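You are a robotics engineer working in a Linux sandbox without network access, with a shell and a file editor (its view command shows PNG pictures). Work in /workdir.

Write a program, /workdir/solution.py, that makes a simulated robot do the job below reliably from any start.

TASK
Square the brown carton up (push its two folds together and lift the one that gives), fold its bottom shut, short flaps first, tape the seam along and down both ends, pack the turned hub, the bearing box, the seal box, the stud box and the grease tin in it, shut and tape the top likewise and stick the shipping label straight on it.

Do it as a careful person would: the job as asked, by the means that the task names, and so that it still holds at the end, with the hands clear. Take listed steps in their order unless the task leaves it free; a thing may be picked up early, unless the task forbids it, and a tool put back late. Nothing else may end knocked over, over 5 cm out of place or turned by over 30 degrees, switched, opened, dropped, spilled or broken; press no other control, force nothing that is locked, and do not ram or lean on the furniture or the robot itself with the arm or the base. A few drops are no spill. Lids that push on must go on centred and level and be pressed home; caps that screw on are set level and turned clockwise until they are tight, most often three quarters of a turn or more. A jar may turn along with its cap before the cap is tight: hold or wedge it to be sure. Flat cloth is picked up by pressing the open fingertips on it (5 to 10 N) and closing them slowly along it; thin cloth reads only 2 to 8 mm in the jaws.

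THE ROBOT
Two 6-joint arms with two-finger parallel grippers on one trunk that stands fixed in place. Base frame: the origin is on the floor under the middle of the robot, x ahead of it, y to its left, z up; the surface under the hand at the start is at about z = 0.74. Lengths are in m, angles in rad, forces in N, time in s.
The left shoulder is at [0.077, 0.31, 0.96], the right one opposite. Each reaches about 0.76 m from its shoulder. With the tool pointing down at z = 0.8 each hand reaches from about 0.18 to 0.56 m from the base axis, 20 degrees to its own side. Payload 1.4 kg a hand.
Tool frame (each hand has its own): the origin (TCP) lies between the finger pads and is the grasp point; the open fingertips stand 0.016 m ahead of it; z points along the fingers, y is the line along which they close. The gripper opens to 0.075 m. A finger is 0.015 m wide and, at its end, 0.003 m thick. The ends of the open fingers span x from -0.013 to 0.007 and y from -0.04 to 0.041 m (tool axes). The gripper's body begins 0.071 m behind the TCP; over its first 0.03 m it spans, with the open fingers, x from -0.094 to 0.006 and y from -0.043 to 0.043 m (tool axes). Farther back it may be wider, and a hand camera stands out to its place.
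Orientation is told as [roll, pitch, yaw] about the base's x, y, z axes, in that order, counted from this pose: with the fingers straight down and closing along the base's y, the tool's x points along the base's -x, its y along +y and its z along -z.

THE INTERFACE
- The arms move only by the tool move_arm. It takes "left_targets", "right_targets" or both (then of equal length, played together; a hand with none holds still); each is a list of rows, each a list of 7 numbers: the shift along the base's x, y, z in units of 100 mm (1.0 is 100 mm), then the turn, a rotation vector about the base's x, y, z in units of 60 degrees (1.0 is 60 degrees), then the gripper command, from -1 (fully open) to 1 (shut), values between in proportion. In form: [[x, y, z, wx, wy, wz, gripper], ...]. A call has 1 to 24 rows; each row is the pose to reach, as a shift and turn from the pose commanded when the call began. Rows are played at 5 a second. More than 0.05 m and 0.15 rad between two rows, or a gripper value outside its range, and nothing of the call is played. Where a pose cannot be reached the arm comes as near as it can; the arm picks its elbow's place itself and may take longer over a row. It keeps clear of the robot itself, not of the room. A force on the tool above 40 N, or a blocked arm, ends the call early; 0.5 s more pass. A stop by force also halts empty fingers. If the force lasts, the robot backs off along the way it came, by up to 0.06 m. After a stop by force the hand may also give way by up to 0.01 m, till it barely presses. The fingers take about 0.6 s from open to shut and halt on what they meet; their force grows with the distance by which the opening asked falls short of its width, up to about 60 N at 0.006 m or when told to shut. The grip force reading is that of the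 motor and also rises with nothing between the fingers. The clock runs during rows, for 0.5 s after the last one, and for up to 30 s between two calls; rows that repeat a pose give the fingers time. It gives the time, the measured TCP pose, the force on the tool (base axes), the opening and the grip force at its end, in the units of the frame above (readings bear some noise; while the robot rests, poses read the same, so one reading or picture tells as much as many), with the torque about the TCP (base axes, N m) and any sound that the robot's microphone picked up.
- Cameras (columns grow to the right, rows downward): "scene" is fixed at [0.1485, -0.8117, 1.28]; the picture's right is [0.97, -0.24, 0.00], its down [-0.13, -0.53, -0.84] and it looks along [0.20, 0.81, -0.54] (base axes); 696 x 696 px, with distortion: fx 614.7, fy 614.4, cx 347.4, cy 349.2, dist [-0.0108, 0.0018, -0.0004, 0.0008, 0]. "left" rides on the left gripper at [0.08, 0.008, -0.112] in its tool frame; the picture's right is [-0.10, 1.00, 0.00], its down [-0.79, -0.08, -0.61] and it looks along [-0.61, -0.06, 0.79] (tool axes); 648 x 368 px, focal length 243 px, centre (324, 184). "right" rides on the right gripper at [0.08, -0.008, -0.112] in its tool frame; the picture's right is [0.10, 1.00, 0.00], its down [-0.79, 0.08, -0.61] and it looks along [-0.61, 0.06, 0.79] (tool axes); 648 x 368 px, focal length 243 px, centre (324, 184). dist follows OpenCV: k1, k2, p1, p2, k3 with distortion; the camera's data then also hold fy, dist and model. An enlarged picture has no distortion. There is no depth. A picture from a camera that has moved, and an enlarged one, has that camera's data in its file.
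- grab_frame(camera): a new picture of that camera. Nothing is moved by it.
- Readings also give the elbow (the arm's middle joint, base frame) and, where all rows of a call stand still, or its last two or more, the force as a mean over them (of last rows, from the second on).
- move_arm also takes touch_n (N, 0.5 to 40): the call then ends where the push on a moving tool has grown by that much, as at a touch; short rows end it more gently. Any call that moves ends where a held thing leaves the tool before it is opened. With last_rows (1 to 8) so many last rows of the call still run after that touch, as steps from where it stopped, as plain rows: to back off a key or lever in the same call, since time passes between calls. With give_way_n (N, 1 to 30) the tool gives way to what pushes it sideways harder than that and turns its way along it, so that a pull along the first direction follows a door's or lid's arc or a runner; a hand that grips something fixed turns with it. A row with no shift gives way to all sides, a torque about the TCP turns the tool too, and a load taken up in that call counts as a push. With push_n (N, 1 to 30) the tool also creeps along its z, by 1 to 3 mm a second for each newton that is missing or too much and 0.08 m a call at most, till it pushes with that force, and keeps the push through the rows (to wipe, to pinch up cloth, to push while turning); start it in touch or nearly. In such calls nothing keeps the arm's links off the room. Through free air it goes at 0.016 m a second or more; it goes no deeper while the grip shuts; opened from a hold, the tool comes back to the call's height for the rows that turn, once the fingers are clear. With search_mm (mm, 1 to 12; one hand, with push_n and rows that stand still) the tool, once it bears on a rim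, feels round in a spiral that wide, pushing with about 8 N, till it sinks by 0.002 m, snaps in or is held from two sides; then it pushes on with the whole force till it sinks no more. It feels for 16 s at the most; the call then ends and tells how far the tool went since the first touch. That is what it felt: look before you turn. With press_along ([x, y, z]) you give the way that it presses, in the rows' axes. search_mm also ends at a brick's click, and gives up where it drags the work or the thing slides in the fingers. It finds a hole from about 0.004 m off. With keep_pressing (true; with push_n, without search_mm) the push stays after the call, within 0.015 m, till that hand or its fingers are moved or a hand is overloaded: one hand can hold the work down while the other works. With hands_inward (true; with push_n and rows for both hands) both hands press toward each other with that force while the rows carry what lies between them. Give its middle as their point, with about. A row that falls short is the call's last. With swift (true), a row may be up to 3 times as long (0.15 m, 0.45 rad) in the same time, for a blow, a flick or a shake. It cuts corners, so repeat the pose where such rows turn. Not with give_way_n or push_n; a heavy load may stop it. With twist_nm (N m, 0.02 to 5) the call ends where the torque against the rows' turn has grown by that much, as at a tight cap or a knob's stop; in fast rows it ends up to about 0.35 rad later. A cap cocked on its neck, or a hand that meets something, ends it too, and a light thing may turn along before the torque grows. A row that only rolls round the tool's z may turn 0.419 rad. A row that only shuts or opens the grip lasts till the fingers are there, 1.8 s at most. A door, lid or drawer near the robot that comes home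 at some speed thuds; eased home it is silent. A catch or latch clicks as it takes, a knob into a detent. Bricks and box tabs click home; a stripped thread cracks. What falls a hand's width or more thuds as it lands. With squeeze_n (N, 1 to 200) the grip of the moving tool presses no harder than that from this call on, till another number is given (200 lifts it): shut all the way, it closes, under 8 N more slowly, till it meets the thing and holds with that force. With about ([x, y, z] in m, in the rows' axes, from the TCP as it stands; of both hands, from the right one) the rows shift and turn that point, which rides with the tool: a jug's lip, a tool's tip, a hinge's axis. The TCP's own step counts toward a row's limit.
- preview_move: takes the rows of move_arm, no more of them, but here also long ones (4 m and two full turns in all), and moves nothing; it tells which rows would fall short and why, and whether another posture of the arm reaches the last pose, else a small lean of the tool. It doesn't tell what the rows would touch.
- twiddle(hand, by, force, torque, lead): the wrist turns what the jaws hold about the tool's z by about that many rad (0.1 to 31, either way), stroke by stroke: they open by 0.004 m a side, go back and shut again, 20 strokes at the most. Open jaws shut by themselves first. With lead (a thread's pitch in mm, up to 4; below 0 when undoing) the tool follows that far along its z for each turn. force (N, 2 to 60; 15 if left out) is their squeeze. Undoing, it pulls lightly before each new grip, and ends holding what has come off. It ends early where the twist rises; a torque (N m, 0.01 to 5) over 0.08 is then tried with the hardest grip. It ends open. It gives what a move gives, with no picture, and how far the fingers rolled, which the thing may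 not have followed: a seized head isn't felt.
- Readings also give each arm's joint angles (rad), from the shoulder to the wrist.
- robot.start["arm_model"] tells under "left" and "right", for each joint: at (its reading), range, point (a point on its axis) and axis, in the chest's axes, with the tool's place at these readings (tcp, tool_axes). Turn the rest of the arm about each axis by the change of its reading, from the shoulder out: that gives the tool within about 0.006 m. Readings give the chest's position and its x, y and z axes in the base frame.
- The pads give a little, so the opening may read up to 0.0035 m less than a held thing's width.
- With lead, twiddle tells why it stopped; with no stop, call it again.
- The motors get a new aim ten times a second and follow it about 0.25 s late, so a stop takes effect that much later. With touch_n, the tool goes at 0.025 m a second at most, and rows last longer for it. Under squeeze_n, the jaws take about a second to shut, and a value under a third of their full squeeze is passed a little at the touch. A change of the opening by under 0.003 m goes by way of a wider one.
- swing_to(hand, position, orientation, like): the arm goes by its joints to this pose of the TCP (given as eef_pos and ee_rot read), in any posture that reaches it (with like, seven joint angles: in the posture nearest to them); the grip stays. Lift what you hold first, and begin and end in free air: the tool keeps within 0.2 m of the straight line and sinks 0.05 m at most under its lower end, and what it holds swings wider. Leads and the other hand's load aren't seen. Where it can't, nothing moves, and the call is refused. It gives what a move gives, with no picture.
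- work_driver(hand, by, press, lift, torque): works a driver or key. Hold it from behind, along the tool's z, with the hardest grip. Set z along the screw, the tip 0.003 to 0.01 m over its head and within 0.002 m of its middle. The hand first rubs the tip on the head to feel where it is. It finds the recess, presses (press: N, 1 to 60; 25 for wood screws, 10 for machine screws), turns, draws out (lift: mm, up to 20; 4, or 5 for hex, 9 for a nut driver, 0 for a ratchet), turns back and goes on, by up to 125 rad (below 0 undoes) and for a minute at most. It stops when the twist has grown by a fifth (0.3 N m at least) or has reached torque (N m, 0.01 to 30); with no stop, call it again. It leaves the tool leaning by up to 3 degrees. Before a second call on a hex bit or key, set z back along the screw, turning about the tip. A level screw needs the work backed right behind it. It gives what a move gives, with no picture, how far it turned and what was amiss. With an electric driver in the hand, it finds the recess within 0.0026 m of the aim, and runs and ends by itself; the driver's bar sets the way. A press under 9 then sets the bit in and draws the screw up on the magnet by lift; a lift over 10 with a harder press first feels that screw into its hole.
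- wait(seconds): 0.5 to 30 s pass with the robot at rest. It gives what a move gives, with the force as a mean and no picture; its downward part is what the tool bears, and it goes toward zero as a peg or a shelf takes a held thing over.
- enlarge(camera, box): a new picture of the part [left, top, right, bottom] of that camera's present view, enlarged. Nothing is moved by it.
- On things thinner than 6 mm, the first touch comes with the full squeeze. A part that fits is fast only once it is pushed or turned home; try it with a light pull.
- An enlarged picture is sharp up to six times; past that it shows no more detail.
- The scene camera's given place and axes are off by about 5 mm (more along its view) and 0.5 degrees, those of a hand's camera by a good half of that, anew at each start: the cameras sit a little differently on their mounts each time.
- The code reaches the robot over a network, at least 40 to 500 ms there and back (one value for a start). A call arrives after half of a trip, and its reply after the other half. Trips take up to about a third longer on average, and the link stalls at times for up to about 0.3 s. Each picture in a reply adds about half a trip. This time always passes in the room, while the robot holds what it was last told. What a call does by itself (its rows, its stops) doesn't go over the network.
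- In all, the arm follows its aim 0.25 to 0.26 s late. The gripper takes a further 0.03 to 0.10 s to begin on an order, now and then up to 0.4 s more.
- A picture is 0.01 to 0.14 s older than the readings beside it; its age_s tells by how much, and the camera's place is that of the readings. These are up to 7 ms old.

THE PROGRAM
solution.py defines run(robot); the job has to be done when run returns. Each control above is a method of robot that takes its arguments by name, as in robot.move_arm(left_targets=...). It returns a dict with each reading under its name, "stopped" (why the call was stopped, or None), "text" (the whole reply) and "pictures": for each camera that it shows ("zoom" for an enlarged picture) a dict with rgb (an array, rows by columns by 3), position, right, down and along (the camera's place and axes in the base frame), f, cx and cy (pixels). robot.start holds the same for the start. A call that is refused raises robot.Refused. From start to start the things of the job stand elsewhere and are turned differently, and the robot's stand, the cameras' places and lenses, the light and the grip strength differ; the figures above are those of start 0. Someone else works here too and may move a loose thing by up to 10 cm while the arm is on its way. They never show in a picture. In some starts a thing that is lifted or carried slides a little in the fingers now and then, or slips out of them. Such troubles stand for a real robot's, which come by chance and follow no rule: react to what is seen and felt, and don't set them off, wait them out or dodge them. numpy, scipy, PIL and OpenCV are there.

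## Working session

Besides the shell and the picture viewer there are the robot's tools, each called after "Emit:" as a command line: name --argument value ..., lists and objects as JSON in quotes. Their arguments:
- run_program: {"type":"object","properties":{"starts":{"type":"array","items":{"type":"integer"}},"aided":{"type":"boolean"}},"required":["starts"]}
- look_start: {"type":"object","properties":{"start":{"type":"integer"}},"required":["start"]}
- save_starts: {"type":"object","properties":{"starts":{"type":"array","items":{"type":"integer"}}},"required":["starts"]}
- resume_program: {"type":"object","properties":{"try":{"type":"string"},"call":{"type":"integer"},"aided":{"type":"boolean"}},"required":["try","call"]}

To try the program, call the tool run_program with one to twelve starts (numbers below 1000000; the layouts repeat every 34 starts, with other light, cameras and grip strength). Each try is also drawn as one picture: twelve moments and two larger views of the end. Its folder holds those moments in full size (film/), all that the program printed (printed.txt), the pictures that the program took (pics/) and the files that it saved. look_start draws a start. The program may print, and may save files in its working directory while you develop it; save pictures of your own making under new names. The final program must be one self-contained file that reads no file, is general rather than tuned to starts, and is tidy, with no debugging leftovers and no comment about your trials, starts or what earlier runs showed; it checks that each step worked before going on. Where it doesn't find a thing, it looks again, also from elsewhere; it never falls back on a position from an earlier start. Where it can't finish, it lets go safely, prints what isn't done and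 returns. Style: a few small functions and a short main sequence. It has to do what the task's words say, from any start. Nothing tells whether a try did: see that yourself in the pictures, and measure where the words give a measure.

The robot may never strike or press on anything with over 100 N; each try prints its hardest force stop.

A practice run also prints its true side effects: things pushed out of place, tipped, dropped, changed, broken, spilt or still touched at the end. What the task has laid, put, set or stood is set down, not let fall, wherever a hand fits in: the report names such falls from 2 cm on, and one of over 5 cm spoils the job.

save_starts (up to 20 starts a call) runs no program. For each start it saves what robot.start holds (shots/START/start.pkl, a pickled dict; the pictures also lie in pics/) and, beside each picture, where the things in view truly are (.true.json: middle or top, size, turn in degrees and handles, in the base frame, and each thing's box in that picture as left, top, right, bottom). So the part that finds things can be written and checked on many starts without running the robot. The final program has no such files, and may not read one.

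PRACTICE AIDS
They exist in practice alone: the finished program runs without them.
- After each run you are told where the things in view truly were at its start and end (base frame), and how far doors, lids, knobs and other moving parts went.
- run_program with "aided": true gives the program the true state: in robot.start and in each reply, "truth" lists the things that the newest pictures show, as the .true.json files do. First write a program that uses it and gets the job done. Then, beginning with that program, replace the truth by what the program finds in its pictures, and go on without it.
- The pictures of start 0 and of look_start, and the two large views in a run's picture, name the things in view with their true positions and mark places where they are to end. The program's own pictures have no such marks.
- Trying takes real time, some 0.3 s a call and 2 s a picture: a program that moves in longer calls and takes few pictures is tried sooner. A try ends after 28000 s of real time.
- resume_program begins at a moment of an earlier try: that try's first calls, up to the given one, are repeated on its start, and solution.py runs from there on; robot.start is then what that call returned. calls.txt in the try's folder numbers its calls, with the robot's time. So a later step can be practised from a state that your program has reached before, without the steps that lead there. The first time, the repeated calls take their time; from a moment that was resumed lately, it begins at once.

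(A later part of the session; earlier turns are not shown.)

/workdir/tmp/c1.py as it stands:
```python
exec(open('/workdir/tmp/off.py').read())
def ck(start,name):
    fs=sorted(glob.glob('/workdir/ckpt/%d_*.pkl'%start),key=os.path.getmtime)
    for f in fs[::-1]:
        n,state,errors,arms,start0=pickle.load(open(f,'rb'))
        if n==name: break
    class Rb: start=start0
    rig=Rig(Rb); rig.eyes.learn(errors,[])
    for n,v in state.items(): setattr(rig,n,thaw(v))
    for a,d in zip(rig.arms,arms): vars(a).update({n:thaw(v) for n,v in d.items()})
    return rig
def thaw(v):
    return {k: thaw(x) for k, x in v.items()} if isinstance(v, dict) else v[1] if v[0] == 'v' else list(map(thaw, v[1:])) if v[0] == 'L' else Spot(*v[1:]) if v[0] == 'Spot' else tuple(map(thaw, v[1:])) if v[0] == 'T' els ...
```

```bash
cd /workdir; ls; wc -l dev/*.py solution.py; cat tmp/t2.py; cat fin.sh; cat mk.sh
```

```text
__pycache__
at.sh
ckpt
dev
f.sh
fin.sh
last.sh
mk.sh
old
pics
runs
s.sh
shots
solution.py
start0
sum.sh
tmp
   423 dev/box.py
   288 dev/core.py
    94 dev/dbg.py
     5 dev/dev_run.py
     8 dev/e.py
    15 dev/e1.py
    13 dev/e2.py
    55 dev/e3.py
    19 dev/e_cal.py
    14 dev/e_jam.py
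    37 dev/e_long.py
    22 dev/e_prev.py
    24 dev/e_short.py
     6 dev/e_sq.py
    17 dev/e_survey.py
     8 dev/exp1.py
   243 dev/eyes.py
    11 dev/final_run.py
   310 dev/goods.py
    19 dev/ik.py
    96 dev/label.py
   162 dev/look.py
    47 dev/main.py
    91 dev/plan.py
   221 dev/rig.py
   152 dev/see.py
   103 dev/shapes.py
    74 dev/st.py
   265 dev/tape.py
    50 dev/truth.py
    18 dev/util.py
  2500 solution.py
  5410 total
exec(open('/workdir/tmp/c1.py').read())
# dry run of the changed motion code with a fake robot that goes where it is told
rig=ck(276,'room'); note_carton(rig,rig.carton); rig.gun_rest=gun_rest(rig); note_gun(rig,rig.gun_rest); plan_stations(rig)
def play(aims,**o):
    for a,v in aims.items():
        for x in v: a.command(a.reachable(x))
        a.aim=a.reachable(v[-1]); a.p,a.R=a.tool(a.aim); a.q=a.solve(a.p,a.R)[0]
rig.play=play; shot=lambda *a:None
see_good=lambda rig,n,g,a: note_good(rig,n,g); see_carton=lambda rig,*g: note_carton(rig,g[0] if g else rig.carton)
log=print
slide_good(rig,'stud box'); note_good(rig,'stud box',Spot((.668,-.498),94)); slide_good(rig,'stud box')
drag_flat(rig,rig.opening); note_carton(rig,rig.carton.opened(90)); roll_over(rig,rig.folding); print('ok')
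#!/bin/bash
# final build
cd /workdir/dev; cat core.py eyes.py rig.py shapes.py look.py see.py box.py tape.py goods.py label.py plan.py main.py final_run.py | grep -v '# DEV$' > ../solution.py; python3 -m py_compile ../solution.py; python3 -m pyflakes ../solution.py; wc ../solution.py; date
#!/bin/bash
# usage: mk.sh [main part]  (dev build; default dev_run.py)
cd /workdir/dev; cat core.py eyes.py rig.py shapes.py look.py see.py dbg.py box.py tape.py goods.py label.py plan.py main.py ${1:-dev_run.py} > ../solution.py; python3 -m py_compile ../solution.py && python3 -m pyflakes ../solution.py 2>/dev/null | grep undefined; date
```

```bash
cd /workdir; cat dev/core.py dev/rig.py
```

```text
from collections import namedtuple
from contextlib import contextmanager, suppress
from copy import copy

import numpy as np
import cv2
from scipy.ndimage import map_coordinates, uniform_filter1d
from scipy.sparse.csgraph import shortest_path
from scipy.spatial import ConvexHull
from scipy.spatial.transform import Rotation as Rot

TABLE = 0.74
DOWN = np.diag([-1.0, 1.0, -1.0])
X, Y, Z = np.eye(3)
OPEN, SHUT = -1.0, 1.0
FINGERTIP, WRIST, NO_LOAD = 0.016 * Z, 0.0437 * X + 0.1665 * Z, (0.0, np.zeros(3))
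Aim = namedtuple('Aim', 'at R grip push most_give', defaults=(None, None, None, np.zeros(3), 0.095))
Block = namedtuple('Block', 'at R half')
GRID = np.mgrid[-1:1:7j, -1:1:5j, -1:1:3j].reshape(3, -1).T
STIFFNESS = np.array([80.0, 80.0, 80.0, 10.0, 10.0, 10.0])


def vec(*a):
    return np.array(a, float)


def unit(v):
    return np.asarray(v, float) / np.linalg.norm(v)


def turn(axis, degrees):
    return Rot.from_rotvec(unit(axis) * np.radians(degrees)).as_matrix()


def rotvec(matrix):
    return Rot.from_matrix(matrix).as_rotvec()


def facing(heading, lean, roll=0.0):
    """Tool axes: fingers leaning from straight down toward a heading, rolled about themselves (degrees)."""
    return turn(Z, heading) @ turn(Y, -lean) @ turn(Z, roll) @ DOWN


def heading(v):
    return np.degrees(np.arctan2(v[1], v[0]))


def sincos(degrees):
    return np.sin(np.radians(degrees)), np.cos(np.radians(degrees))


def gap(balls, blocks):
    """The least distance between balls (x, y, z, radius) and blocks; less than zero where they overlap."""
    at, R, half = map(np.array, zip(*blocks))
    beyond = np.abs((balls[:, :3] - at[:, None]) @ R) - half[:, None]
    return float((np.linalg.norm(np.maximum(beyond, 0), axis=2) + np.minimum(beyond.max(axis=2), 0) - balls[:, 3]).min())


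def clearance(blocks, others):
    """The least distance between two sets of blocks."""
    dots = lambda some: np.pad(np.vstack([at + (GRID * half) @ R.T for at, R, half in some]), ((0, 0), (0, 1)))
    return min(gap(dots(blocks), others), gap(dots(others), blocks))


def best_of(choices, ease, enough):
    """The first choice that is easy enough, or else the easiest; and its ease."""
    best, found = -np.inf, None
    for choice in choices:
        least = enough
        for value in ease(choice):
            least = min(least, value)
            if least <= best:
                break
        if least > best:
            best, found = least, choice
        if best >= enough:
            break
    return found, best


class Spot:
    """A place on the table with a heading: u runs along it (a), v to its left (n), z up."""

    def __init__(self, at, degrees):
        self.at, self.heading, self.R = vec(at[0], at[1], TABLE), float(degrees), turn(Z, degrees)
        self.a, self.n = self.R[:, 0], self.R[:, 1]

    def __call__(self, u=0.0, v=0.0, z=0.0):
        return self.at + self.R @ (u, v, z)

    def block(self, size, u=0.0, v=0.0):
        return Block(self(u, v, size[2] / 2), self.R, vec(*size) / 2)

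    def moved(self, u=0.0, v=0.0, degrees=0.0):
        return Spot(self(u, v), self.heading + degrees)

    def off(self, other):
        """How far apart two spots are, counting a turn by what it does 0.1 m from the middle."""
        return np.linalg.norm(self.at - other.at) + 0.1 * np.linalg.norm(self.a - other.a)

    def toward(self, other, share):
        return Spot(self.at + share * (other.at - self.at), self.heading + share * (other.heading - self.heading))


def jaws(width):
    """Gripper command for an opening in metres."""
    return float(np.clip(1 - 2 * width / 0.075, -1, 1))


def hand_balls(width):
    """Balls that fill a hand, in its own axes; the last two are the fingertips."""
    body = [(-0.044, 0, -0.167, 0.038), (-0.044, 0, -0.125, 0.034), (0.08, 0, -0.112, 0.019), (0.035, 0, -0.112, 0.012)]
    body += [(x, y, -0.086, 0.02) for x in (-0.077, -0.044, -0.011) for y in (-0.026, 0.026)]
    fingers = ((-0.06, 0.01, -0.06, 0.015), (-0.012, 0.01, -0.055, 0.016), (-0.03, 0.005, -0.03, 0.011),
               (-0.005, 0.003, -0.02, 0.011), (-0.003, -0.003, 0.009, 0.007))
    return np.array(body + [(x, side * (width / 2 + out), z, r) for x, out, z, r in fingers for side in (1, -1)])


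class Arm:
    """One arm: its readings, the pose last commanded and its kinematics."""

    def __init__(self, name, start):
        self.name = name
        model = start['arm_model'][name]
        real = [0, 1, 3, 4, 5, 6]
        chest, axes = vec(*start['chest position']), np.array(start['chest axes']).T
        self.zero = np.array(model['at'])[real]
        self.limits = np.array(model['range'])[real]
        self.points = np.array(model['point'])[real] @ axes.T + chest
        self.axes = np.array([unit(a) for a in np.array(model['axis'])[real] @ axes.T])
        self.home = (axes @ model['tcp'] + chest,
                     Rot.from_matrix(axes @ np.array(model['tool_axes']).T).as_matrix())
        self.shoulder = vec(*self.points[0, :2], self.points[1, 2])
        self.offset, self.shift = np.zeros(6), np.zeros(3)
        self.read(start)
        self.tip, self.load, self.held, self.trim = FINGERTIP, NO_LOAD, np.zeros((0, 4)), np.zeros(6)
        self.reset(jaws(self.width))

    def read(self, reply):
        get = lambda key: np.array(reply[self.name + '_' + key], float)
        self.told = get('eef_pos'), Rot.from_euler('xyz', get('ee_rot')).as_matrix() @ DOWN
        self.force, self.width = get('force'), float(get('width'))
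        self.readings = get('joint angles')[[0, 1, 3, 4, 5, 6]]
        self.q = self.readings + self.offset
        self.p, self.R = self.turned(self.told[0] + self.shift, self.told[1], self.readings, self.offset)

    def chain(self, q):
        """Tool pose, and each joint's point and axis, at these joint angles."""
        R, t, points, axes = np.eye(3), self.shift, [], []
        for point, axis, angle in zip(self.points, self.axes, q - self.zero):
            points.append(R @ point + t)
            axes.append(R @ axis)
            step = cv2.Rodrigues(axis * angle)[0]
            t = t + R @ (point - step @ point)
            R = R @ step
        return R @ self.home[0] + t, R @ self.home[1], np.array(points), np.array(axes)

    @property
    def ends(self):
        """The true angles at which the joints' readings reach their limits."""
        return self.limits + self.offset[:, None]

    def levers(self, q):
        """How the tool shifts and turns with each joint."""
        p, _, points, axes = self.chain(q)
        return np.cross(axes, p - points).T, axes.T

    def turned(self, p, R, q, by):
        """A pose near the joint angles q, after the joints have turned by so much."""
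        (here, faced), (there, turned) = self.chain(q)[:2], self.chain(q + by)[:2]
        return p + there - here, turned @ faced.T @ R

    def solve(self, p, R):
        """Joint angles for a pose, and how far the nearest joint stays from its end (rad) or the arm from full stretch (dm)."""
        x, z = R[:, 0], R[:, 2]
        wrist = p - R @ WRIST - self.shoulder - self.shift
        swing = np.arctan2(wrist[1], wrist[0])
        out = vec(np.cos(swing), np.sin(swing), 0)
        pitch = np.arctan2(-z[2], z @ out)
        far, high = wrist @ out - 0.0738 * np.cos(pitch) - 0.02, wrist[2] + 0.0738 * np.sin(pitch)
        stretch = (far ** 2 + high ** 2 - 0.264 ** 2 - 0.2522 ** 2) / (2 * 0.264 * 0.2522)
        bend = np.arccos(np.clip(stretch, -1, 1))
        upper = np.arctan2(high, far) + np.arctan2(0.2522 * np.sin(bend), 0.264 + 0.2522 * np.cos(bend))
        side = np.sin(pitch) * out + np.cos(pitch) * Z
        mirror = np.sign(self.axes[0, 2])
        q = vec(mirror * swing, np.pi / 2 - upper, bend + 0.2402, pitch + upper - bend - 0.2402,
                np.pi / 2 - mirror * np.arcsin(np.clip(z @ np.cross(Z, out), -1, 1)),
                mirror * np.arctan2(np.cross(x, side) @ z, -side @ x))
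        slack = 0.0645 * (bend - self.offset[2]) ** 2 if stretch < 1 else 0.264 + 0.2522 - np.hypot(far, high)
        return q, float(min((q - self.ends[:, 0]).min(), (self.ends[:, 1] - q).min(), 10 * slack - 0.015))

    def balls(self, q, grip):
        """Balls that fill the arm and what it holds; the last two are the fingertips."""
        p, R, points, _ = self.chain(q)
        wrist = p - R @ WRIST
        links = np.vstack([np.linspace(points[2], points[3], 5), (points[3] + points[4]) / 2, wrist + 0.065 * unit(points[4] - wrist)])
        hand = np.vstack([self.held, hand_balls(0.0375 * (1 - grip))])
        return np.vstack([np.c_[links, [0.04] * 6 + [0.034]], np.c_[p + hand[:, :3] @ R.T, hand[:, 3]]])

    def body(self, q, grip):
        """The same balls, with those of the upper arm before them."""
        points = self.chain(q)[2]
        return np.vstack([np.c_[np.linspace(points[1], points[2], 6)[:5], np.full(5, 0.04)], self.balls(q, grip)])

    def confined(self, q, margin=0.0):
        return np.clip(q, *(self.ends + (margin, -margin)).T)

    def reachable(self, aim):
        """The aim with the tool turned as little as it takes to bring it within reach."""
        R = aim.R
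        for _ in range(40):
            p = aim.at - R @ self.tip
            q, room = self.solve(p, R)
            if room >= 0.03:
                break
            if q[2] - self.offset[2] < 0.51:
                R = turn(np.cross(R[:, 2], aim.at - self.shoulder), 2) @ R
            else:
                R = self.chain(self.confined(q, 0.035))[1]
        return aim._replace(R=R)

    def tool(self, aim):
        """The tool's pose for an aim of the working tip."""
        return aim.at - aim.R @ self.tip, aim.R

    def bias(self, aim, q):
        """How far from the angles q of an aim the joints must be sent, for their offsets and their give under load and push."""
        p, R = self.tool(aim)
        points, axes = self.chain(q)[2:]
        loads = ((self.load[0] * Z, p + R @ self.load[1]), (aim.push, aim.at))
        give = sum(np.cross(axes, at - points) @ force for force, at in loads) / STIFFNESS
        give = give / max(np.linalg.norm(give @ np.cross(axes, p - points)) / aim.most_give, 1)
        return self.confined(q + give, 0.015) - self.offset - q

    def command(self, aim):
        """The pose to command for an aim; it stays short of full stretch."""
        q = self.confined(self.solve(*self.tool(aim))[0])
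        p, R = self.turned(*self.tool(aim), q, self.bias(aim, q))
        p, R = p + self.trim[:3], Rot.from_rotvec(self.trim[3:]).as_matrix() @ R
        while q[2] < 0.9 and self.solve(p, R)[0][2] < 0.41:
            p = p + 0.001 * unit(self.shoulder - p + R @ WRIST)
        return p - self.shift, R

    def work_with(self, tip, load=NO_LOAD, held=()):
        """From now on aims place this point of the tool; load is a weight and where it hangs, held its balls."""
        self.aim = self.aim._replace(at=self.aim.at + self.aim.R @ (tip - self.tip))
        self.tip, self.load, self.held = tip, load, np.reshape(held, (-1, 4))

    def reset(self, grip):
        self.aim, self.sent = Aim(self.at, self.R, grip), self.told

    @property
    def at(self):
        return self.p + self.R @ self.tip


class Camera:
    """A picture with the place of the camera that took it."""

    def __init__(self, picture):
        self.rgb = np.asarray(picture['rgb'])
        self.at = np.array(picture['position'], float)
        axes = np.array([picture[k] for k in ('right', 'down', 'along')], float).T
        self.R = Rot.from_matrix(axes).as_matrix()
        self.K = np.array([[picture['f'], 0, picture['cx']],
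                           [0, picture.get('fy', picture['f']), picture['cy']], [0, 0, 1.0]])
        self.dist = np.array(picture.get('dist', np.zeros(5)), float)

    def project(self, points):
        points = np.asarray(points, float)
        c = (points.reshape(-1, 3) - self.at) @ self.R
        x, y = (c[:, :2] / np.maximum(c[:, 2:], 1e-4)).T
        k1, k2, p1, p2, k3 = self.dist
        r2 = np.minimum(x * x + y * y, 4.0)
        gain = 1 + r2 * (k1 + r2 * (k2 + r2 * k3))
        u = x * gain + 2 * p1 * x * y + p2 * (r2 + 2 * x * x)
        v = y * gain + p1 * (r2 + 2 * y * y) + 2 * p2 * x * y
        uv = np.c_[u, v] * np.diag(self.K)[:2] + self.K[:2, 2] - 0.5
        return uv.reshape(points.shape[:-1] + (2,))

    def rays(self, pixels):
        pixels = np.asarray(pixels, float).reshape(-1, 1, 2) + 0.5
        flat = cv2.undistortPoints(pixels, self.K, self.dist).reshape(-1, 2)
        return np.c_[flat, np.ones(len(flat))] @ self.R.T

    def on_plane(self, pixels, z):
        rays = self.rays(pixels)
        return self.at + rays * ((z - self.at[2]) / rays[:, 2])[:, None]
class Stuck(Exception):
    """A step that cannot be done."""


class Upset(Stuck):
    """A step that went amiss and may be tried again."""


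def blend(a, b, share):
    """The aim that share of the way from aim a to aim b."""
    R = Rot.from_rotvec(share * rotvec(b.R @ a.R.T)).as_matrix() @ a.R
    return Aim(a.at + share * (b.at - a.at), R, b.grip, *(old + share * (new - old) for old, new in zip(a[3:], b[3:])))


def after(last, aim):
    """An aim in which what was left out stays as it was."""
    return Aim(*(old if new is None else new for old, new in zip(last, aim)))


def steps_between(a, b, speed, spin):
    """How many rows it takes from one pose to another."""
    return int(np.ceil(5 * max(np.linalg.norm(b[0] - a[0]) / speed,
                               np.linalg.norm(rotvec(b[1] @ a[1].T)) / spin, 0.01)))


class Rig:
    """Both arms and the cameras."""

    def __init__(self, robot):
        self.robot = robot
        self.left, self.right = Arm('left', robot.start), Arm('right', robot.start)
        self.arms = (self.left, self.right)
        self.reply, self.eyes = robot.start, Eyes(robot, self.arms)
        self.goods, self.zones, self.slides, self.grasp, self.gun_home = {}, [], [], None, None
        self.blocks = {'table': Block(vec(0.6, 0, TABLE - 0.1), np.eye(3), vec(0.4, 1, 0.1)),
                       'bench': Block(vec(0, 0, 0.77), np.eye(3), vec(0.165, 0.48, 0.1))}

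    def note(self, reply):
        self.reply = reply
        for arm in self.arms:
            arm.read(reply)
        return reply

    def play(self, aims, **options):
        """Play equally many aims for one or both arms as rows; a call that ends early is an upset."""
        rows, last = {arm: [] for arm in aims}, {arm: arm.sent for arm in aims}
        for step in zip(*aims.values()):
            step = [arm.reachable(aim) for arm, aim in zip(aims, step)]
            sent = {arm: arm.command(aim) for arm, aim in zip(aims, step)}
            count = max(steps_between(last[arm], sent[arm], 0.245, 0.74) for arm in aims)
            for arm, aim in zip(aims, step):
                ends = [Aim(*pose, aim.grip, aim.push) for pose in (last[arm], sent[arm])]
                rows[arm] += [(blend(*ends, (k + 1) / count), aim) for k in range(count)]
            last = sent
        for first in range(0, len(rows[arm]), 24):
            targets = {arm.name + '_targets': [
                [*((row.at - arm.sent[0]) * 10).tolist(), *(rotvec(row.R @ arm.sent[1].T) / np.radians(60)).tolist(),
                 row.grip] for row, _ in part[first:first + 24]] for arm, part in rows.items()}
            reply = self.note(self.robot.move_arm(**targets, **options))
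            for arm, part in rows.items():
                row, arm.aim = part[first:first + 24][-1]
                arm.sent = row[:2]
                self.trace(arm, reply)  # DEV
            trouble = reply['stopped'] or next((key for key in reply if 'out of reach' in key or 'leant on' in key), None)
            if trouble:
                for arm in self.arms if reply['stopped'] else rows:
                    self.relax(arm)
                raise Upset(trouble)

    def relax(self, arm):
        """Command an arm to stand where it is, so that the next rows start from a known pose."""
        with suppress(self.robot.Refused):
            angles = Rot.from_matrix(arm.told[1] @ DOWN).as_euler('xyz')
            told = arm.told
            self.note(self.robot.swing_to(hand=arm.name, position=arm.told[0].tolist(), orientation=angles.tolist(),
                                          like=np.insert(arm.readings, 2, 0).tolist()))
        arm.reset(arm.aim.grip)
        arm.sent, arm.trim = told, np.zeros(6)
        self.trace(arm, self.reply)  # DEV

    def follow(self, paths, speed=0.2, spin=0.7, hold=0, **options):
        """Move arms together in straight lines through equally many aims each."""
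        aims = {arm: [arm.aim] for arm in paths}
        for step in zip(*paths.values()):
            legs = {arm: (aims[arm][-1], after(aims[arm][-1], to)) for arm, to in zip(paths, step)}
            count = max(steps_between(arm.command(a), arm.command(b), speed, spin) for arm, (a, b) in legs.items())
            for arm, (a, b) in legs.items():
                aims[arm] += [blend(a, b, (k + 1) / count) for k in range(count)]
        self.play({arm: part[1:] + part[-1:] * hold for arm, part in aims.items()}, **options)

    def others(self, but=()):
        return [block for name, block in self.blocks.items() if name not in but]

    @contextmanager
    def ignoring(self, names):
        known, self.blocks = self.blocks, {name: block for name, block in self.blocks.items() if name not in names}
        yield
        self.blocks = known

    def ease(self, arm, aim, blocks):
        """How freely an arm stands at an aim: the room of its joints (rad) or of its body (dm), whichever is less."""
        q, room = arm.solve(*arm.tool(aim))
        if room < 0:
            return room
        sent = arm.balls(q + arm.bias(aim, q) if aim.push.any() else q - arm.offset, aim.grip) - np.r_[arm.shift, 0]
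        return min(room, 10 * gap(arm.balls(q, aim.grip)[:-2], blocks), 10 * gap(sent, [self.blocks['bench']]))

    def easiest(self, arm, styles, aims, blocks, enough):
        """Of several styles, each of which gives some aims, the first easy enough or else the easiest; and its ease."""
        return best_of(styles, lambda style: (self.ease(arm, aim, blocks) for aim in aims(style)), enough)

    def partner(self, arm, margin=0.0):
        """Blocks that fill the other arm."""
        other = self.arms[arm is self.left]
        balls = other.body(other.q, SHUT)[1:len(other.held) + 22:2]
        return [Block(ball[:3], np.eye(3), np.full(3, ball[3] + margin)) for ball in balls]

    def apart(self, *aims):
        """How far (dm) the two arms stay from each other at their aims."""
        left, right = (arm.body(arm.solve(*arm.tool(aim))[0], aim.grip) for arm, aim in zip(self.arms, aims))
        return 10 * (np.linalg.norm(left[:, None, :3] - right[:, :3], axis=2) - left[:, 3:] - right[:, 3]).min()

    def route(self, arm, goal, margin):
        """Joint angles that lead an arm round the known things and the other arm to a goal."""
        blocks = self.others() + self.partner(arm, margin)
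        ends = (arm.aim, goal)
        vias = [arm.reachable(aim._replace(at=aim.at + up * Z - back * aim.R[:, 2]))
                for aim in ends for up, back in ((0.05, 0), (0.11, 0), (0.18, 0), (0.02, 0.06), (0.1, 0.08))]
        midway = blend(*ends, 0.5)
        vias += [arm.reachable(aim._replace(at=midway.at + up * Z)) for aim, up in ((midway, 0.02), (midway, 0.07), (goal, 0.01), (arm.aim, 0.01))]
        vias += [Aim(arm.shoulder + (x, y, 0.08), facing(np.degrees(np.arctan2(y, x)), 35))
                 for x, y in ((0.36, 0), (0.3, -0.2), (0.3, 0.2))]
        nodes = np.array([arm.confined(arm.solve(*arm.tool(aim))[0], 0.03) for aim in (*ends, *vias)])
        room = lambda q: gap(arm.balls(q, goal.grip), blocks)
        need = np.minimum([room(q) - 0.003 for q in nodes[:2]], 0.025)
        length = np.linalg.norm((nodes[:, None] - nodes) * (2, 2, 2, 1, 1, 0.5), axis=2) + 0.2
        cost = length + [2 * arm.load[0] * (arm.chain(q)[0][2] - TABLE) ** 2 for q in nodes]
        tried = set()
        while True:
            before = shortest_path(cost, indices=1, return_predecessors=True)[1]
            way = [0]
            while way[-1] != 1:
                way.append(before[way[-1]])
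            fresh = [leg for leg in zip(way, way[1:]) if leg not in tried]
            if not fresh:
                return nodes[way]
            for i, j in fresh:
                tried |= {(i, j), (j, i)}
                steps = np.linspace(nodes[i], nodes[j], int(length[i, j] / 0.1) + 2)
                wanted = np.min([need[k] + 0.06 * np.linalg.norm(steps - nodes[k], axis=1) for k in (0, 1)], axis=0)
                lack = (np.minimum(wanted, 0.025) - [room(q) for q in steps]).max()
                cost[(i, j), (j, i)] += 2000 * max(lack, 0)

    def lead(self, arm, goal, margin):
        """Move an arm through free air by its joints, which keeps the way within reach."""
        way = self.route(arm, goal, margin)
        poses = [arm.chain(q)[:2] for a, b in zip(way, way[1:])
                 for q in np.linspace(a, b, int(np.abs((b - a) * (1.4, 1.4, 1.4, 1, 1, 1)).max() / 0.13) + 2)[1:]]
        arm.trim = np.zeros(6)
        self.play({arm: [Aim(p + R @ arm.tip, R, goal.grip) for p, R in poses[:-1]] + [goal]})

    def sidestep(self, arm):
        """Shift an arm that has come too near the trunk or the other arm to where it has more room."""
        robot, things, grip = self.partner(arm, 0.055) + [self.blocks['bench']], self.others(), arm.aim.grip
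        need = min(gap(arm.balls(arm.q, grip), things), 0.01)

        def room(aim):
            q, joints = arm.solve(*arm.tool(aim))
            return gap(arm.balls(q, grip), robot) + 10 * min(gap(arm.balls(q, grip), things) - need, 0) + min(joints - 0.03, 0)
        if gap(arm.balls(arm.q, grip), robot) < 0.02 and not arm.aim.push.any():
            with suppress(Upset):
                self.follow({arm: [max((Aim(arm.at + 0.05 * way, arm.aim.R) for way in BALL), key=room)]}, speed=0.1)

    def travel(self, goals):
        """Bring arms to their goals, one after the other."""
        goals = {arm: arm.reachable(after(arm.aim, goal)) for arm, goal in goals.items()}
        crowded = lambda arm: -gap(arm.balls(arm.solve(*arm.tool(goals[arm]))[0], SHUT), self.partner(arm))
        for margin in (0.01, 0.04, 0.06, 0.07):
            try:
                for arm in sorted(goals, key=crowded):
                    if not all(map(np.allclose, goals[arm], arm.aim)):
                        self.lead(arm, goals[arm], margin)
                return
            except Upset as trouble:
                if margin > 0.06 or 'out of reach' not in str(trouble):
                    raise
                for arm in self.arms:
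                    self.sidestep(arm)

    def arrive(self, goals, what, has_moved):
        """Bring hands near a thing and look whether it still stands where it stood, which may take them away again."""
        self.travel(goals)
        if has_moved():
            raise Upset(f'the {what} has been moved')
        self.travel(goals)

    def go(self, arm, at=None, R=None, grip=None, push=np.zeros(3), **options):
        self.follow({arm: [Aim(at, R, grip, push)]}, **options)

    def shift(self, arm, by, **options):
        self.go(arm, arm.aim.at + by, **options)

    def steer(self, arm, *ways):
        """Allow, in the next moves, for how far an arm has strayed along directions in which nothing holds it."""
        arm.trim = arm.trim + 0.7 * np.r_[sum(((arm.aim.at - arm.at) @ way) * way for way in ways), np.zeros(3)]

    def settle(self, *arms, within=0.0015, tries=3):
        """Take out sag and friction, so that arms in free air stand where they were sent."""
        for done in range(tries):
            off = {arm: np.r_[arm.tool(arm.aim)[0] - arm.p, rotvec(arm.aim.R @ arm.R.T)] for arm in arms}
            off = {arm: error for arm, error in off.items()
                   if np.linalg.norm(error[:3]) > within or np.linalg.norm(error[3:]) > 0.025}
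            if not off:
                return
            for arm, error in off.items():
                if done and np.linalg.norm(error[:3]) > 0.016:
                    raise Upset(f'the {arm.name} hand is held up')
                arm.trim = arm.trim + 0.8 * error
            self.play({arm: [arm.aim] for arm in off})
```

```bash
cd /workdir; cat dev/tape.py dev/main.py dev/final_run.py dev/dev_run.py
```

```text
GUN_BALLS = np.array([(0.037 + 0.03 * c, 0.0085 + 0.03 * s, 0, 0.03) for s, c in map(sincos, range(0, 360, 45))]
                     + [(0.1415, -0.0505, z, 0.014) for z in (-0.014, 0.014)] + [(0.115, -0.025, 0, 0.027)]
                     + [(u, -0.017, 0, 0.018) for u in (-0.138, -0.11, -0.08, -0.05)])
ROLLER, GUN_MASS = vec(0.1415, -0.0505, 0), vec(0.03, 0, 0)
Grasp = namedtuple('Grasp', 'at R')
REVERSED = Grasp(vec(-0.057, -0.017, 0), facing(0, 15, 180))
LIFTED = Grasp(REVERSED.at - (0.008, 0, 0.007), REVERSED.R)
TOWING = [Grasp(vec(u, -0.017, 0), turn(X, -tilt) @ facing(way, lean)) for u, way, lean, tilt in (
    (-0.07, 0, 30, 0), (-0.09, 0, 35, 0), (-0.11, 0, 40, 0), (-0.12, 0, 44, 8), (-0.12, 0, 44, 16), (-0.12, 0, 44, 24),
    (-0.09, 0, 10, 0), (-0.09, 0, 10, 20), (-0.09, 0, 30, -20), (-0.08, 180, 0, 0), (-0.08, 180, 25, 0), (-0.08, 180, 20, 20), (-0.08, 180, 20, -20))]
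ROLLER_WAY = ((0.165, -0.055, 90), (0.1, 0.016, 90), (0, 0.012, 78), (-0.075, 0.012, 40), (-0.13, 0.012, 25), (-0.12, -0.036, 25), (-0.175, -0.02, 70))


def grasp_aim(gun, grasp, up=0.0):
    return Aim(gun(*grasp.at[:2], GUN_HEIGHT + up), gun.R @ grasp.R, OPEN)


def gun_balls(gun):
    return np.c_[gun(0, 0, GUN_HEIGHT) + GUN_BALLS[:, :3] @ gun.R.T, GUN_BALLS[:, 3]]


def hold_gun(rig, grasp):
    """From now on the right arm's aims place the roller."""
    rig.grasp, local = grasp, lambda p: (p - grasp.at) @ grasp.R
    rig.right.work_with(local(ROLLER), (4.2, local(GUN_MASS)), np.c_[local(GUN_BALLS[:, :3]), GUN_BALLS[:, 3]])


def drooping(degrees):
    """The grasp after the gun has slid down in the fingers and turned by so much."""
    faced = turn(Y, -degrees)
    return Grasp(REVERSED.at + faced @ Z * np.interp(degrees, (8, 17), (-0.003, 0.018)), faced @ REVERSED.R)


def gun_droop(rig):
    """Roughly by how many degrees the gun has slid down in the fingers: the roll's red core then looks smaller from the hand."""
    R = rig.right
    held, R.held = R.held, R.held[:0]
    view, R.held = rig.eyes.hand(R), held
    outlines = cv2.findContours(np.uint8(view.open * view.share('red') > 0.5), cv2.RETR_EXTERNAL, cv2.CHAIN_APPROX_SIMPLE)[0]
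    wide, high = max((cv2.boundingRect(outline)[2:] for outline in outlines), default=(1, 1))
    radius = min(wide ** 2 / (8 * high) + high / 2, 0.75 * wide) / view.K[0, 0]
    log('gun in hand %.3f' % radius, true_pitch(R.R @ REVERSED.R.T))  # DEV
    return np.interp(radius, (0.18, 0.31, 0.38), (58, 17, 0))


def check_droop(rig):
    if gun_droop(rig) > 8:
        raise Upset('the tape gun has slid in the hand')


def grip_gun(rig, grasp):
    """Close the right hand on the lying gun's handle."""
    R, before = rig.right, rig.gun
    R.work_with(np.zeros(3))
    rig.arrive({R: grasp_aim(before, grasp, 0.08)}, 'tape gun', lambda: see_gun(rig, before).off(before) > 0.025)
    rig.gun_home = rig.gun_home or rig.gun
    for up in (0.03, 0.0):
        rig.follow({R: [grasp_aim(rig.gun, grasp, up)]}, speed=0.1)
        rig.settle(R, within=0.002)
    rig.go(R, grip=SHUT, hold=3)
    if not 0.012 < R.width < 0.03:
        raise Upset('the tape gun is not in the hand')


def release_gun(rig, spot):
    R = rig.right
    rig.go(R, grip=OPEN, hold=2)
    rig.shift(R, 0.08 * Z)
    R.work_with(FINGERTIP)
    see_gun(rig, spot)


def take_gun(rig):
    grip_gun(rig, REVERSED)
    hold_gun(rig, LIFTED)
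    rig.blocks = {name: block for name, block in rig.blocks.items() if name not in ('roll', 'handle')}
    rig.shift(rig.right, 0.07 * Z, speed=0.1)
    check_droop(rig)


def lay_gun(rig, spot):
    """Set the gun down flat and let go; if it droops, the table turns it level."""
    R, droop = rig.right, gun_droop(rig)
    lying = lambda up: grasp_aim(spot, REVERSED, up)._replace(grip=SHUT)
    hold_gun(rig, drooping(droop))
    R.work_with(np.zeros(3), R.load, R.held)
    rig.travel({R: lying(0.05 + 0.2 * sincos(droop)[0])})
    rig.follow({R: [lying(0.025)]}, speed=0.08)
    rig.steer(R, X, Y)
    rig.follow({R: [lying(0.0)]}, speed=0.05)
    R.work_with(np.zeros(3))
    rig.grasp = None
    rig.go(R, speed=0.05, spin=0.2)
    release_gun(rig, spot)


def tow_way(rig, goal):
    """The grasp that slides the gun to a goal, or else to a stop from which another grasp does; that spot, and the ease."""
    near = rig.others(('roll', 'handle'))

    def hold(start, end):
        aims = lambda grasp: (grasp_aim(start.toward(end, share), grasp, up) for up in (0, 0.08) for share in (0, 1, 0.5))
        return rig.easiest(rig.right, TOWING, aims, near, 0.1)

    def eases(stop):
        yield 10 * gap(gun_balls(stop), rig.others(('table', 'roll', 'handle'))) - 0.1
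        yield from (hold(*leg)[1] for leg in ((rig.gun, stop), (stop, goal)))
    stop = goal
    if hold(rig.gun, goal)[1] < 0:
        stops = [Spot((rig.low[0] + x, y), rig.gun.toward(goal, share).heading)
                 for y in np.arange(-0.7, -0.45, 0.04) for x in (0.1, 0.14, 0.07) for share in (0.5, 0.7, 0.3, 0.85)]
        stop = best_of([goal] + stops, eases, 0.05)[0]
    return stop, *hold(rig.gun, stop)


def tow_gun(rig, goal):
    """Slide the lying gun along the table by its handle."""
    R = rig.right
    R.work_with(np.zeros(3))
    goal, grasp, ease = tow_way(rig, goal)
    log('gun tow', grasp.at[0], ease, goal.at, goal.heading)  # DEV
    if ease < -0.2:
        raise Stuck('the tape gun is out of reach')
    grip_gun(rig, grasp)
    rig.follow({R: [grasp_aim(rig.gun.toward(goal, share), grasp)._replace(grip=SHUT) for share in (0.25, 0.5, 0.75, 1)]}, speed=0.08, spin=0.3)
    rig.steer(R, X, Y)
    rig.go(R, hold=1)
    release_gun(rig, goal)


def gun_rest(rig):
    """A place far to the right where the gun can be taken both ways."""
    R, near = rig.right, rig.others(('table', 'carton', 'roll', 'handle'))

    def eases(spot):
        yield 10 * (spot(-0.1)[0] - rig.low[0]) + 0.1
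        yield 10 * gap(gun_balls(spot), near + [rig.carton.hull()])
        yield from (rig.ease(R, grasp_aim(spot, grasp, up), near) for grasp in (REVERSED, TOWING[0]) for up in (0, 0.08))
    R.work_with(np.zeros(3))
    rests = [Spot((x, y), way) for y in np.arange(-0.72, -0.5, 0.02) for way in range(20, 80, 10) for x in rig.low[0] + vec(0.1, 0.07, 0.13)]
    rest, ease = best_of(rests, eases, 0.12)
    log('gun rest', rest.at, rest.heading, ease)  # DEV
    R.work_with(FINGERTIP)
    return rest


def move_gun(rig, spot):
    until(rig, 'move the tape gun', lambda: not rig.grasp and rig.gun.off(spot) < 0.025, lambda: (lay_gun if rig.grasp else tow_gun)(rig, spot), 8)


def roller_aim(rig, carton, u, z, dip, push=np.zeros(3)):
    """The aim for the roller at u along the seam and z over the top, the gun's head dipped by so many degrees; a low handle twists the wrist."""
    twist, aside = turn(Z, np.interp(dip, (40, 80), (-1.5, 0))), np.interp(dip, (25, 85), (-0.007, 0.001))
    return Aim(carton.spot(u, aside, carton.rim + 0.002 + z), carton.spot.R @ twist @ turn(Y, dip) @ turn(X, 90) @ rig.grasp.R, SHUT, push)


def astride_aim(carton, up, width, press=0.0, back=0.0):
    """The aim for the left hand with a finger on each long flap."""
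    return Aim(carton.spot(-0.075 - back, 0, carton.rim + 0.002 + up), facing(carton.spot.heading, 40), jaws(width), -press * Z)


def steadying_aim(carton, up=0.0, press=0.0, against=0.0):
    """The aim for the left hand on the far long flap, out of the gun's way."""
    return Aim(carton.spot(-0.035, 0.018, carton.rim + 0.002 + up), facing(carton.spot.heading - 60, 60, 45), SHUT, -press * Z - against * carton.spot.a)


def hold_flaps(rig):
    """Press both long flaps flat with the left hand, while the gun waits at the right end."""
    L, R = rig.arms
    carton = arrive(rig, {L: astride_aim(rig.carton, 0.085, 0.075), R: roller_aim(rig, rig.carton, LONG / 2 + 0.06, -0.035, 90)})
    rig.settle(L)
    for step in (((0.045, 0.075), (0.03, 0.075, 5), (0.022, 0.066, 9)), ((0.012, 0.052, 13),), ((0.002, 0.03, 16),) * 2):
        rig.follow({L: [astride_aim(carton, *pose) for pose in step]}, speed=0.06)
    carton = see_carton(rig, carton.bent(LONGS, 89), carton)
    if min(carton.flaps[LONGS]) < 55 or L.at[2] > L.aim.at[2] + 0.009:
        raise Upset('the long flaps do not go down')


def run_tape(rig, aside):
    """Run the roller up one end, along the seam and down the other end, and cut the tape there."""
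    L, R = rig.arms
    carton, box, end = rig.carton, rig.carton.spot, (LONG + BOARD) / 2 + 0.012
    a, height, track = box.a, carton.rim + 0.002, carton._replace(spot=box.moved(0, aside))

    def roll(poses, push, *free):
        for pose in poses:
            rig.follow({R: [roller_aim(rig, track, *pose, push)]}, speed=0.05, spin=0.4)
            rig.steer(R, box.n, *free)
            log('gun', ((R.at - box(0, 0, height)) @ box.R * 1000).round(), (R.force @ box.R).round(), rig.reply.get('heard', ''))  # DEV

    rig.follow({R: [roller_aim(rig, track, end + away, -0.055, 90) for away in (0.018, 0.01)]}, speed=0.06)
    check_droop(rig)
    log('gun at q0 [0 0 0] [0 0 0] err')  # DEV
    rig.settle(R, within=0.003)
    roll([(end, z, 90) for z in (-0.055, -0.035, -0.012)], -6 * a, Z)
    roll([(end, 0.004, 90), (end - 0.012, 0.016, 90)], -1.5 * a)
    rig.follow({L: [astride_aim(carton, 0.002, 0.03, 13)]})
    roll([(end - 0.02, 0.012, 90)], -4 * Z, a)
    roll([(0.08, 0.012, 82)] + [(u, 0.012, 78) for u in (0.055, 0.03, 0.0)], -8 * Z, a)
    shot(rig, 'half', box(0, 0, height), .35)  # DEV
    rig.follow({L: [astride_aim(carton, 0.005, 0.03), astride_aim(carton, 0.035, 0.03, 0, 0.01), Aim(box(-0.1, 0.09, height + 0.05), steadying_aim(carton).R),
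                    Aim(box(-0.03, 0.12, height + 0.05), grip=SHUT)]}, speed=0.12)
    roll([(-0.025, 0.012, 68), (-0.05, 0.012, 55), (-0.075, 0.012, 40)], -8 * Z, a)
    roll([(-0.09, 0.012, 32), (-0.1, 0.012, 32)], -8 * Z, a)
    roll([(-0.1, 0.014, 28), (-end - 0.01, 0.012, 25)], 0 * a, a, Z)
    rig.follow({L: [steadying_aim(carton, 0.025)]}, speed=0.12)
    rig.settle(L, within=0.003)
    rig.follow({L: [steadying_aim(carton, 0, 15)]}, speed=0.05)
    shot(rig, 'steady', box(0, 0, height), .35)  # DEV
    roll([(-end - 0.01, -0.004, 25), (-end - 0.006, -0.019, 25)], 0 * a, a, Z)
    roll([(-end, -0.019, 25), (-end, -0.015, 25)], 3 * a, Z)
    rig.follow({L: [steadying_aim(carton, 0, 15, 3)]}, speed=0.05)
    roll([(-end, -0.016, 25)], 5 * a, Z)
    roll([(-end, z, 25) for z in (-0.02, -0.029, -0.038)] + [(-end, -0.048, 33)], 7 * a, Z)
    shot(rig, 'finish', box(-end, 0, height), .25)  # DEV
    roll([(-end, -0.056, 48), (-end - 0.004, -0.056, 58)], 4 * a, Z)
    rig.follow({L: [steadying_aim(carton, 0, 15)], R: [roller_aim(rig, track, -end - 0.01, -0.056, 62)]}, speed=0.05)
    roll([(-end - 0.03, -0.05, 65), (-end - 0.06, -0.02, 70), (-end - 0.06, 0.04, 70)], 0 * a)
    rig.follow({L: [steadying_aim(carton, 0.004), steadying_aim(carton, 0.05)]}, speed=0.1)
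    see_carton(rig, carton.bent(LONGS, 90), carton.bent(LONGS, 50))


def tape_lookouts(rig, near):
    """Aims from which the hands see the carton's top and both its ends."""
    box, top = rig.carton.spot, rig.carton.rim + 0.002
    poses = ((-0.14, 0.03, 0.06, -10, 25), (0.2, -0.03, 0.08, 135, 20)) if near else ((-0.15, 0.07, 0.09, -20, 30), (0.19, -0.065, 0.11, 112, 20))
    return {arm: Aim(box(u, v, top + up), facing(box.heading + way, lean), SHUT) for arm, (u, v, up, way, lean) in zip(rig.arms, poses)}


def is_taped(rig):
    """Whether the tape is seen along the seam and down both ends; in doubt it is looked at from a second place."""
    views, top = [], rig.carton.rim + 0.002
    for near in (False, True):
        rig.travel(tape_lookouts(rig, near))
        shut = see_carton(rig, *(rig.carton.bent(LONGS, angle) for angle in (90, 50))).bent(LONGS, 90)
        box = shut.spot
        fresh = [rig.eyes.close_up(box(0, 0, top), 0.35), *map(rig.eyes.hand, rig.arms)]
        views += fresh + [aligned(view, shut.solids()) for view in fresh]
        log('shot', last_pic())  # DEV
        stretches = [([box(u, 0, top) for u in np.linspace(-0.09, 0.09, 10)], Z)]
        stretches += [([box(end * (LONG + BOARD) / 2, 0, top - z) for z in (0.016, 0.026, 0.036)], end * box.a) for end in (1, -1)]
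        if min([taped_share(views, np.array(points), normal, box.n) for points, normal in stretches]) > (0.85 if near else 0.95):
            note_carton(rig, shut)
            return True
    return False


def tape(rig):
    def done():
        park(rig, rig.left)
        move_gun(rig, rig.gun_rest)
        return passes and is_taped(rig)

    def step():
        fold_longs(rig)
        bring(rig, rig.taping, 0.016 if passes else 0.03)
        park(rig, rig.left)
        take_gun(rig)
        hold_flaps(rig)
        passes.append((0, 0, -0.01, 0.01)[len(passes) % 4])
        run_tape(rig, passes[-1])
    passes = []
    until(rig, 'tape the seam', done, step, 7)


def make_room(rig):
    """Put the tape gun and the goods out of the way of the work."""
    rig.gun_rest = gun_rest(rig)
    move_gun(rig, rig.gun_rest)
    plan_stations(rig)
    stow(rig)


def turn_upright(rig):
    for _ in range(2):
        roll_over(rig, rig.folding)


def put_gun_back(rig):
    park(rig, rig.left)
    move_gun(rig, rig.gun_home or rig.gun)


def let_go(rig):
    """Set down what the hands hold and take them away from the work."""
    with suppress(Stuck, rig.robot.Refused):
        withdraw(rig)
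        if rig.grasp:
            lay_gun(rig, rig.gun_rest)
        for arm in rig.arms:
            if len(arm.held):
                set_down(rig, arm)
    with suppress(Stuck, rig.robot.Refused):
        park(rig, *rig.arms)


STEPS = (('find the things', survey),
         ('make room', make_room),
         ('square the carton up', square),
         ('stand it bottom up', lambda rig: roll_over(rig, rig.folding)),
         ('fold the short bottom flaps', fold_shorts),
         ('fold the long bottom flaps', fold_longs),
         ('tape the bottom', tape),
         ('turn the carton upright', turn_upright),
         ('pack the goods', pack),
         ('fold the short top flaps', fold_shorts),
         ('fold the long top flaps', fold_longs),
         ('tape the top', tape),
         ('stick the label on', stick_label),
         ('put the tape gun back', put_gun_back))


def run(robot):
    rig, undone = Rig(robot), [task for task, _ in STEPS]
    try:
        for task, step in STEPS:
            step(rig)
            undone.remove(task)
    except Exception as trouble:
        print(f'Stopped: {trouble}. Not done: {", ".join(undone)}.')
    let_go(rig)


NAMES = 'survey room square stand short long tape flip pack short2 long2 tape2 label home park'.split()
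def run(robot):
    run_steps(robot, list(zip(NAMES, [step for _, step in STEPS] + [let_go])))
```

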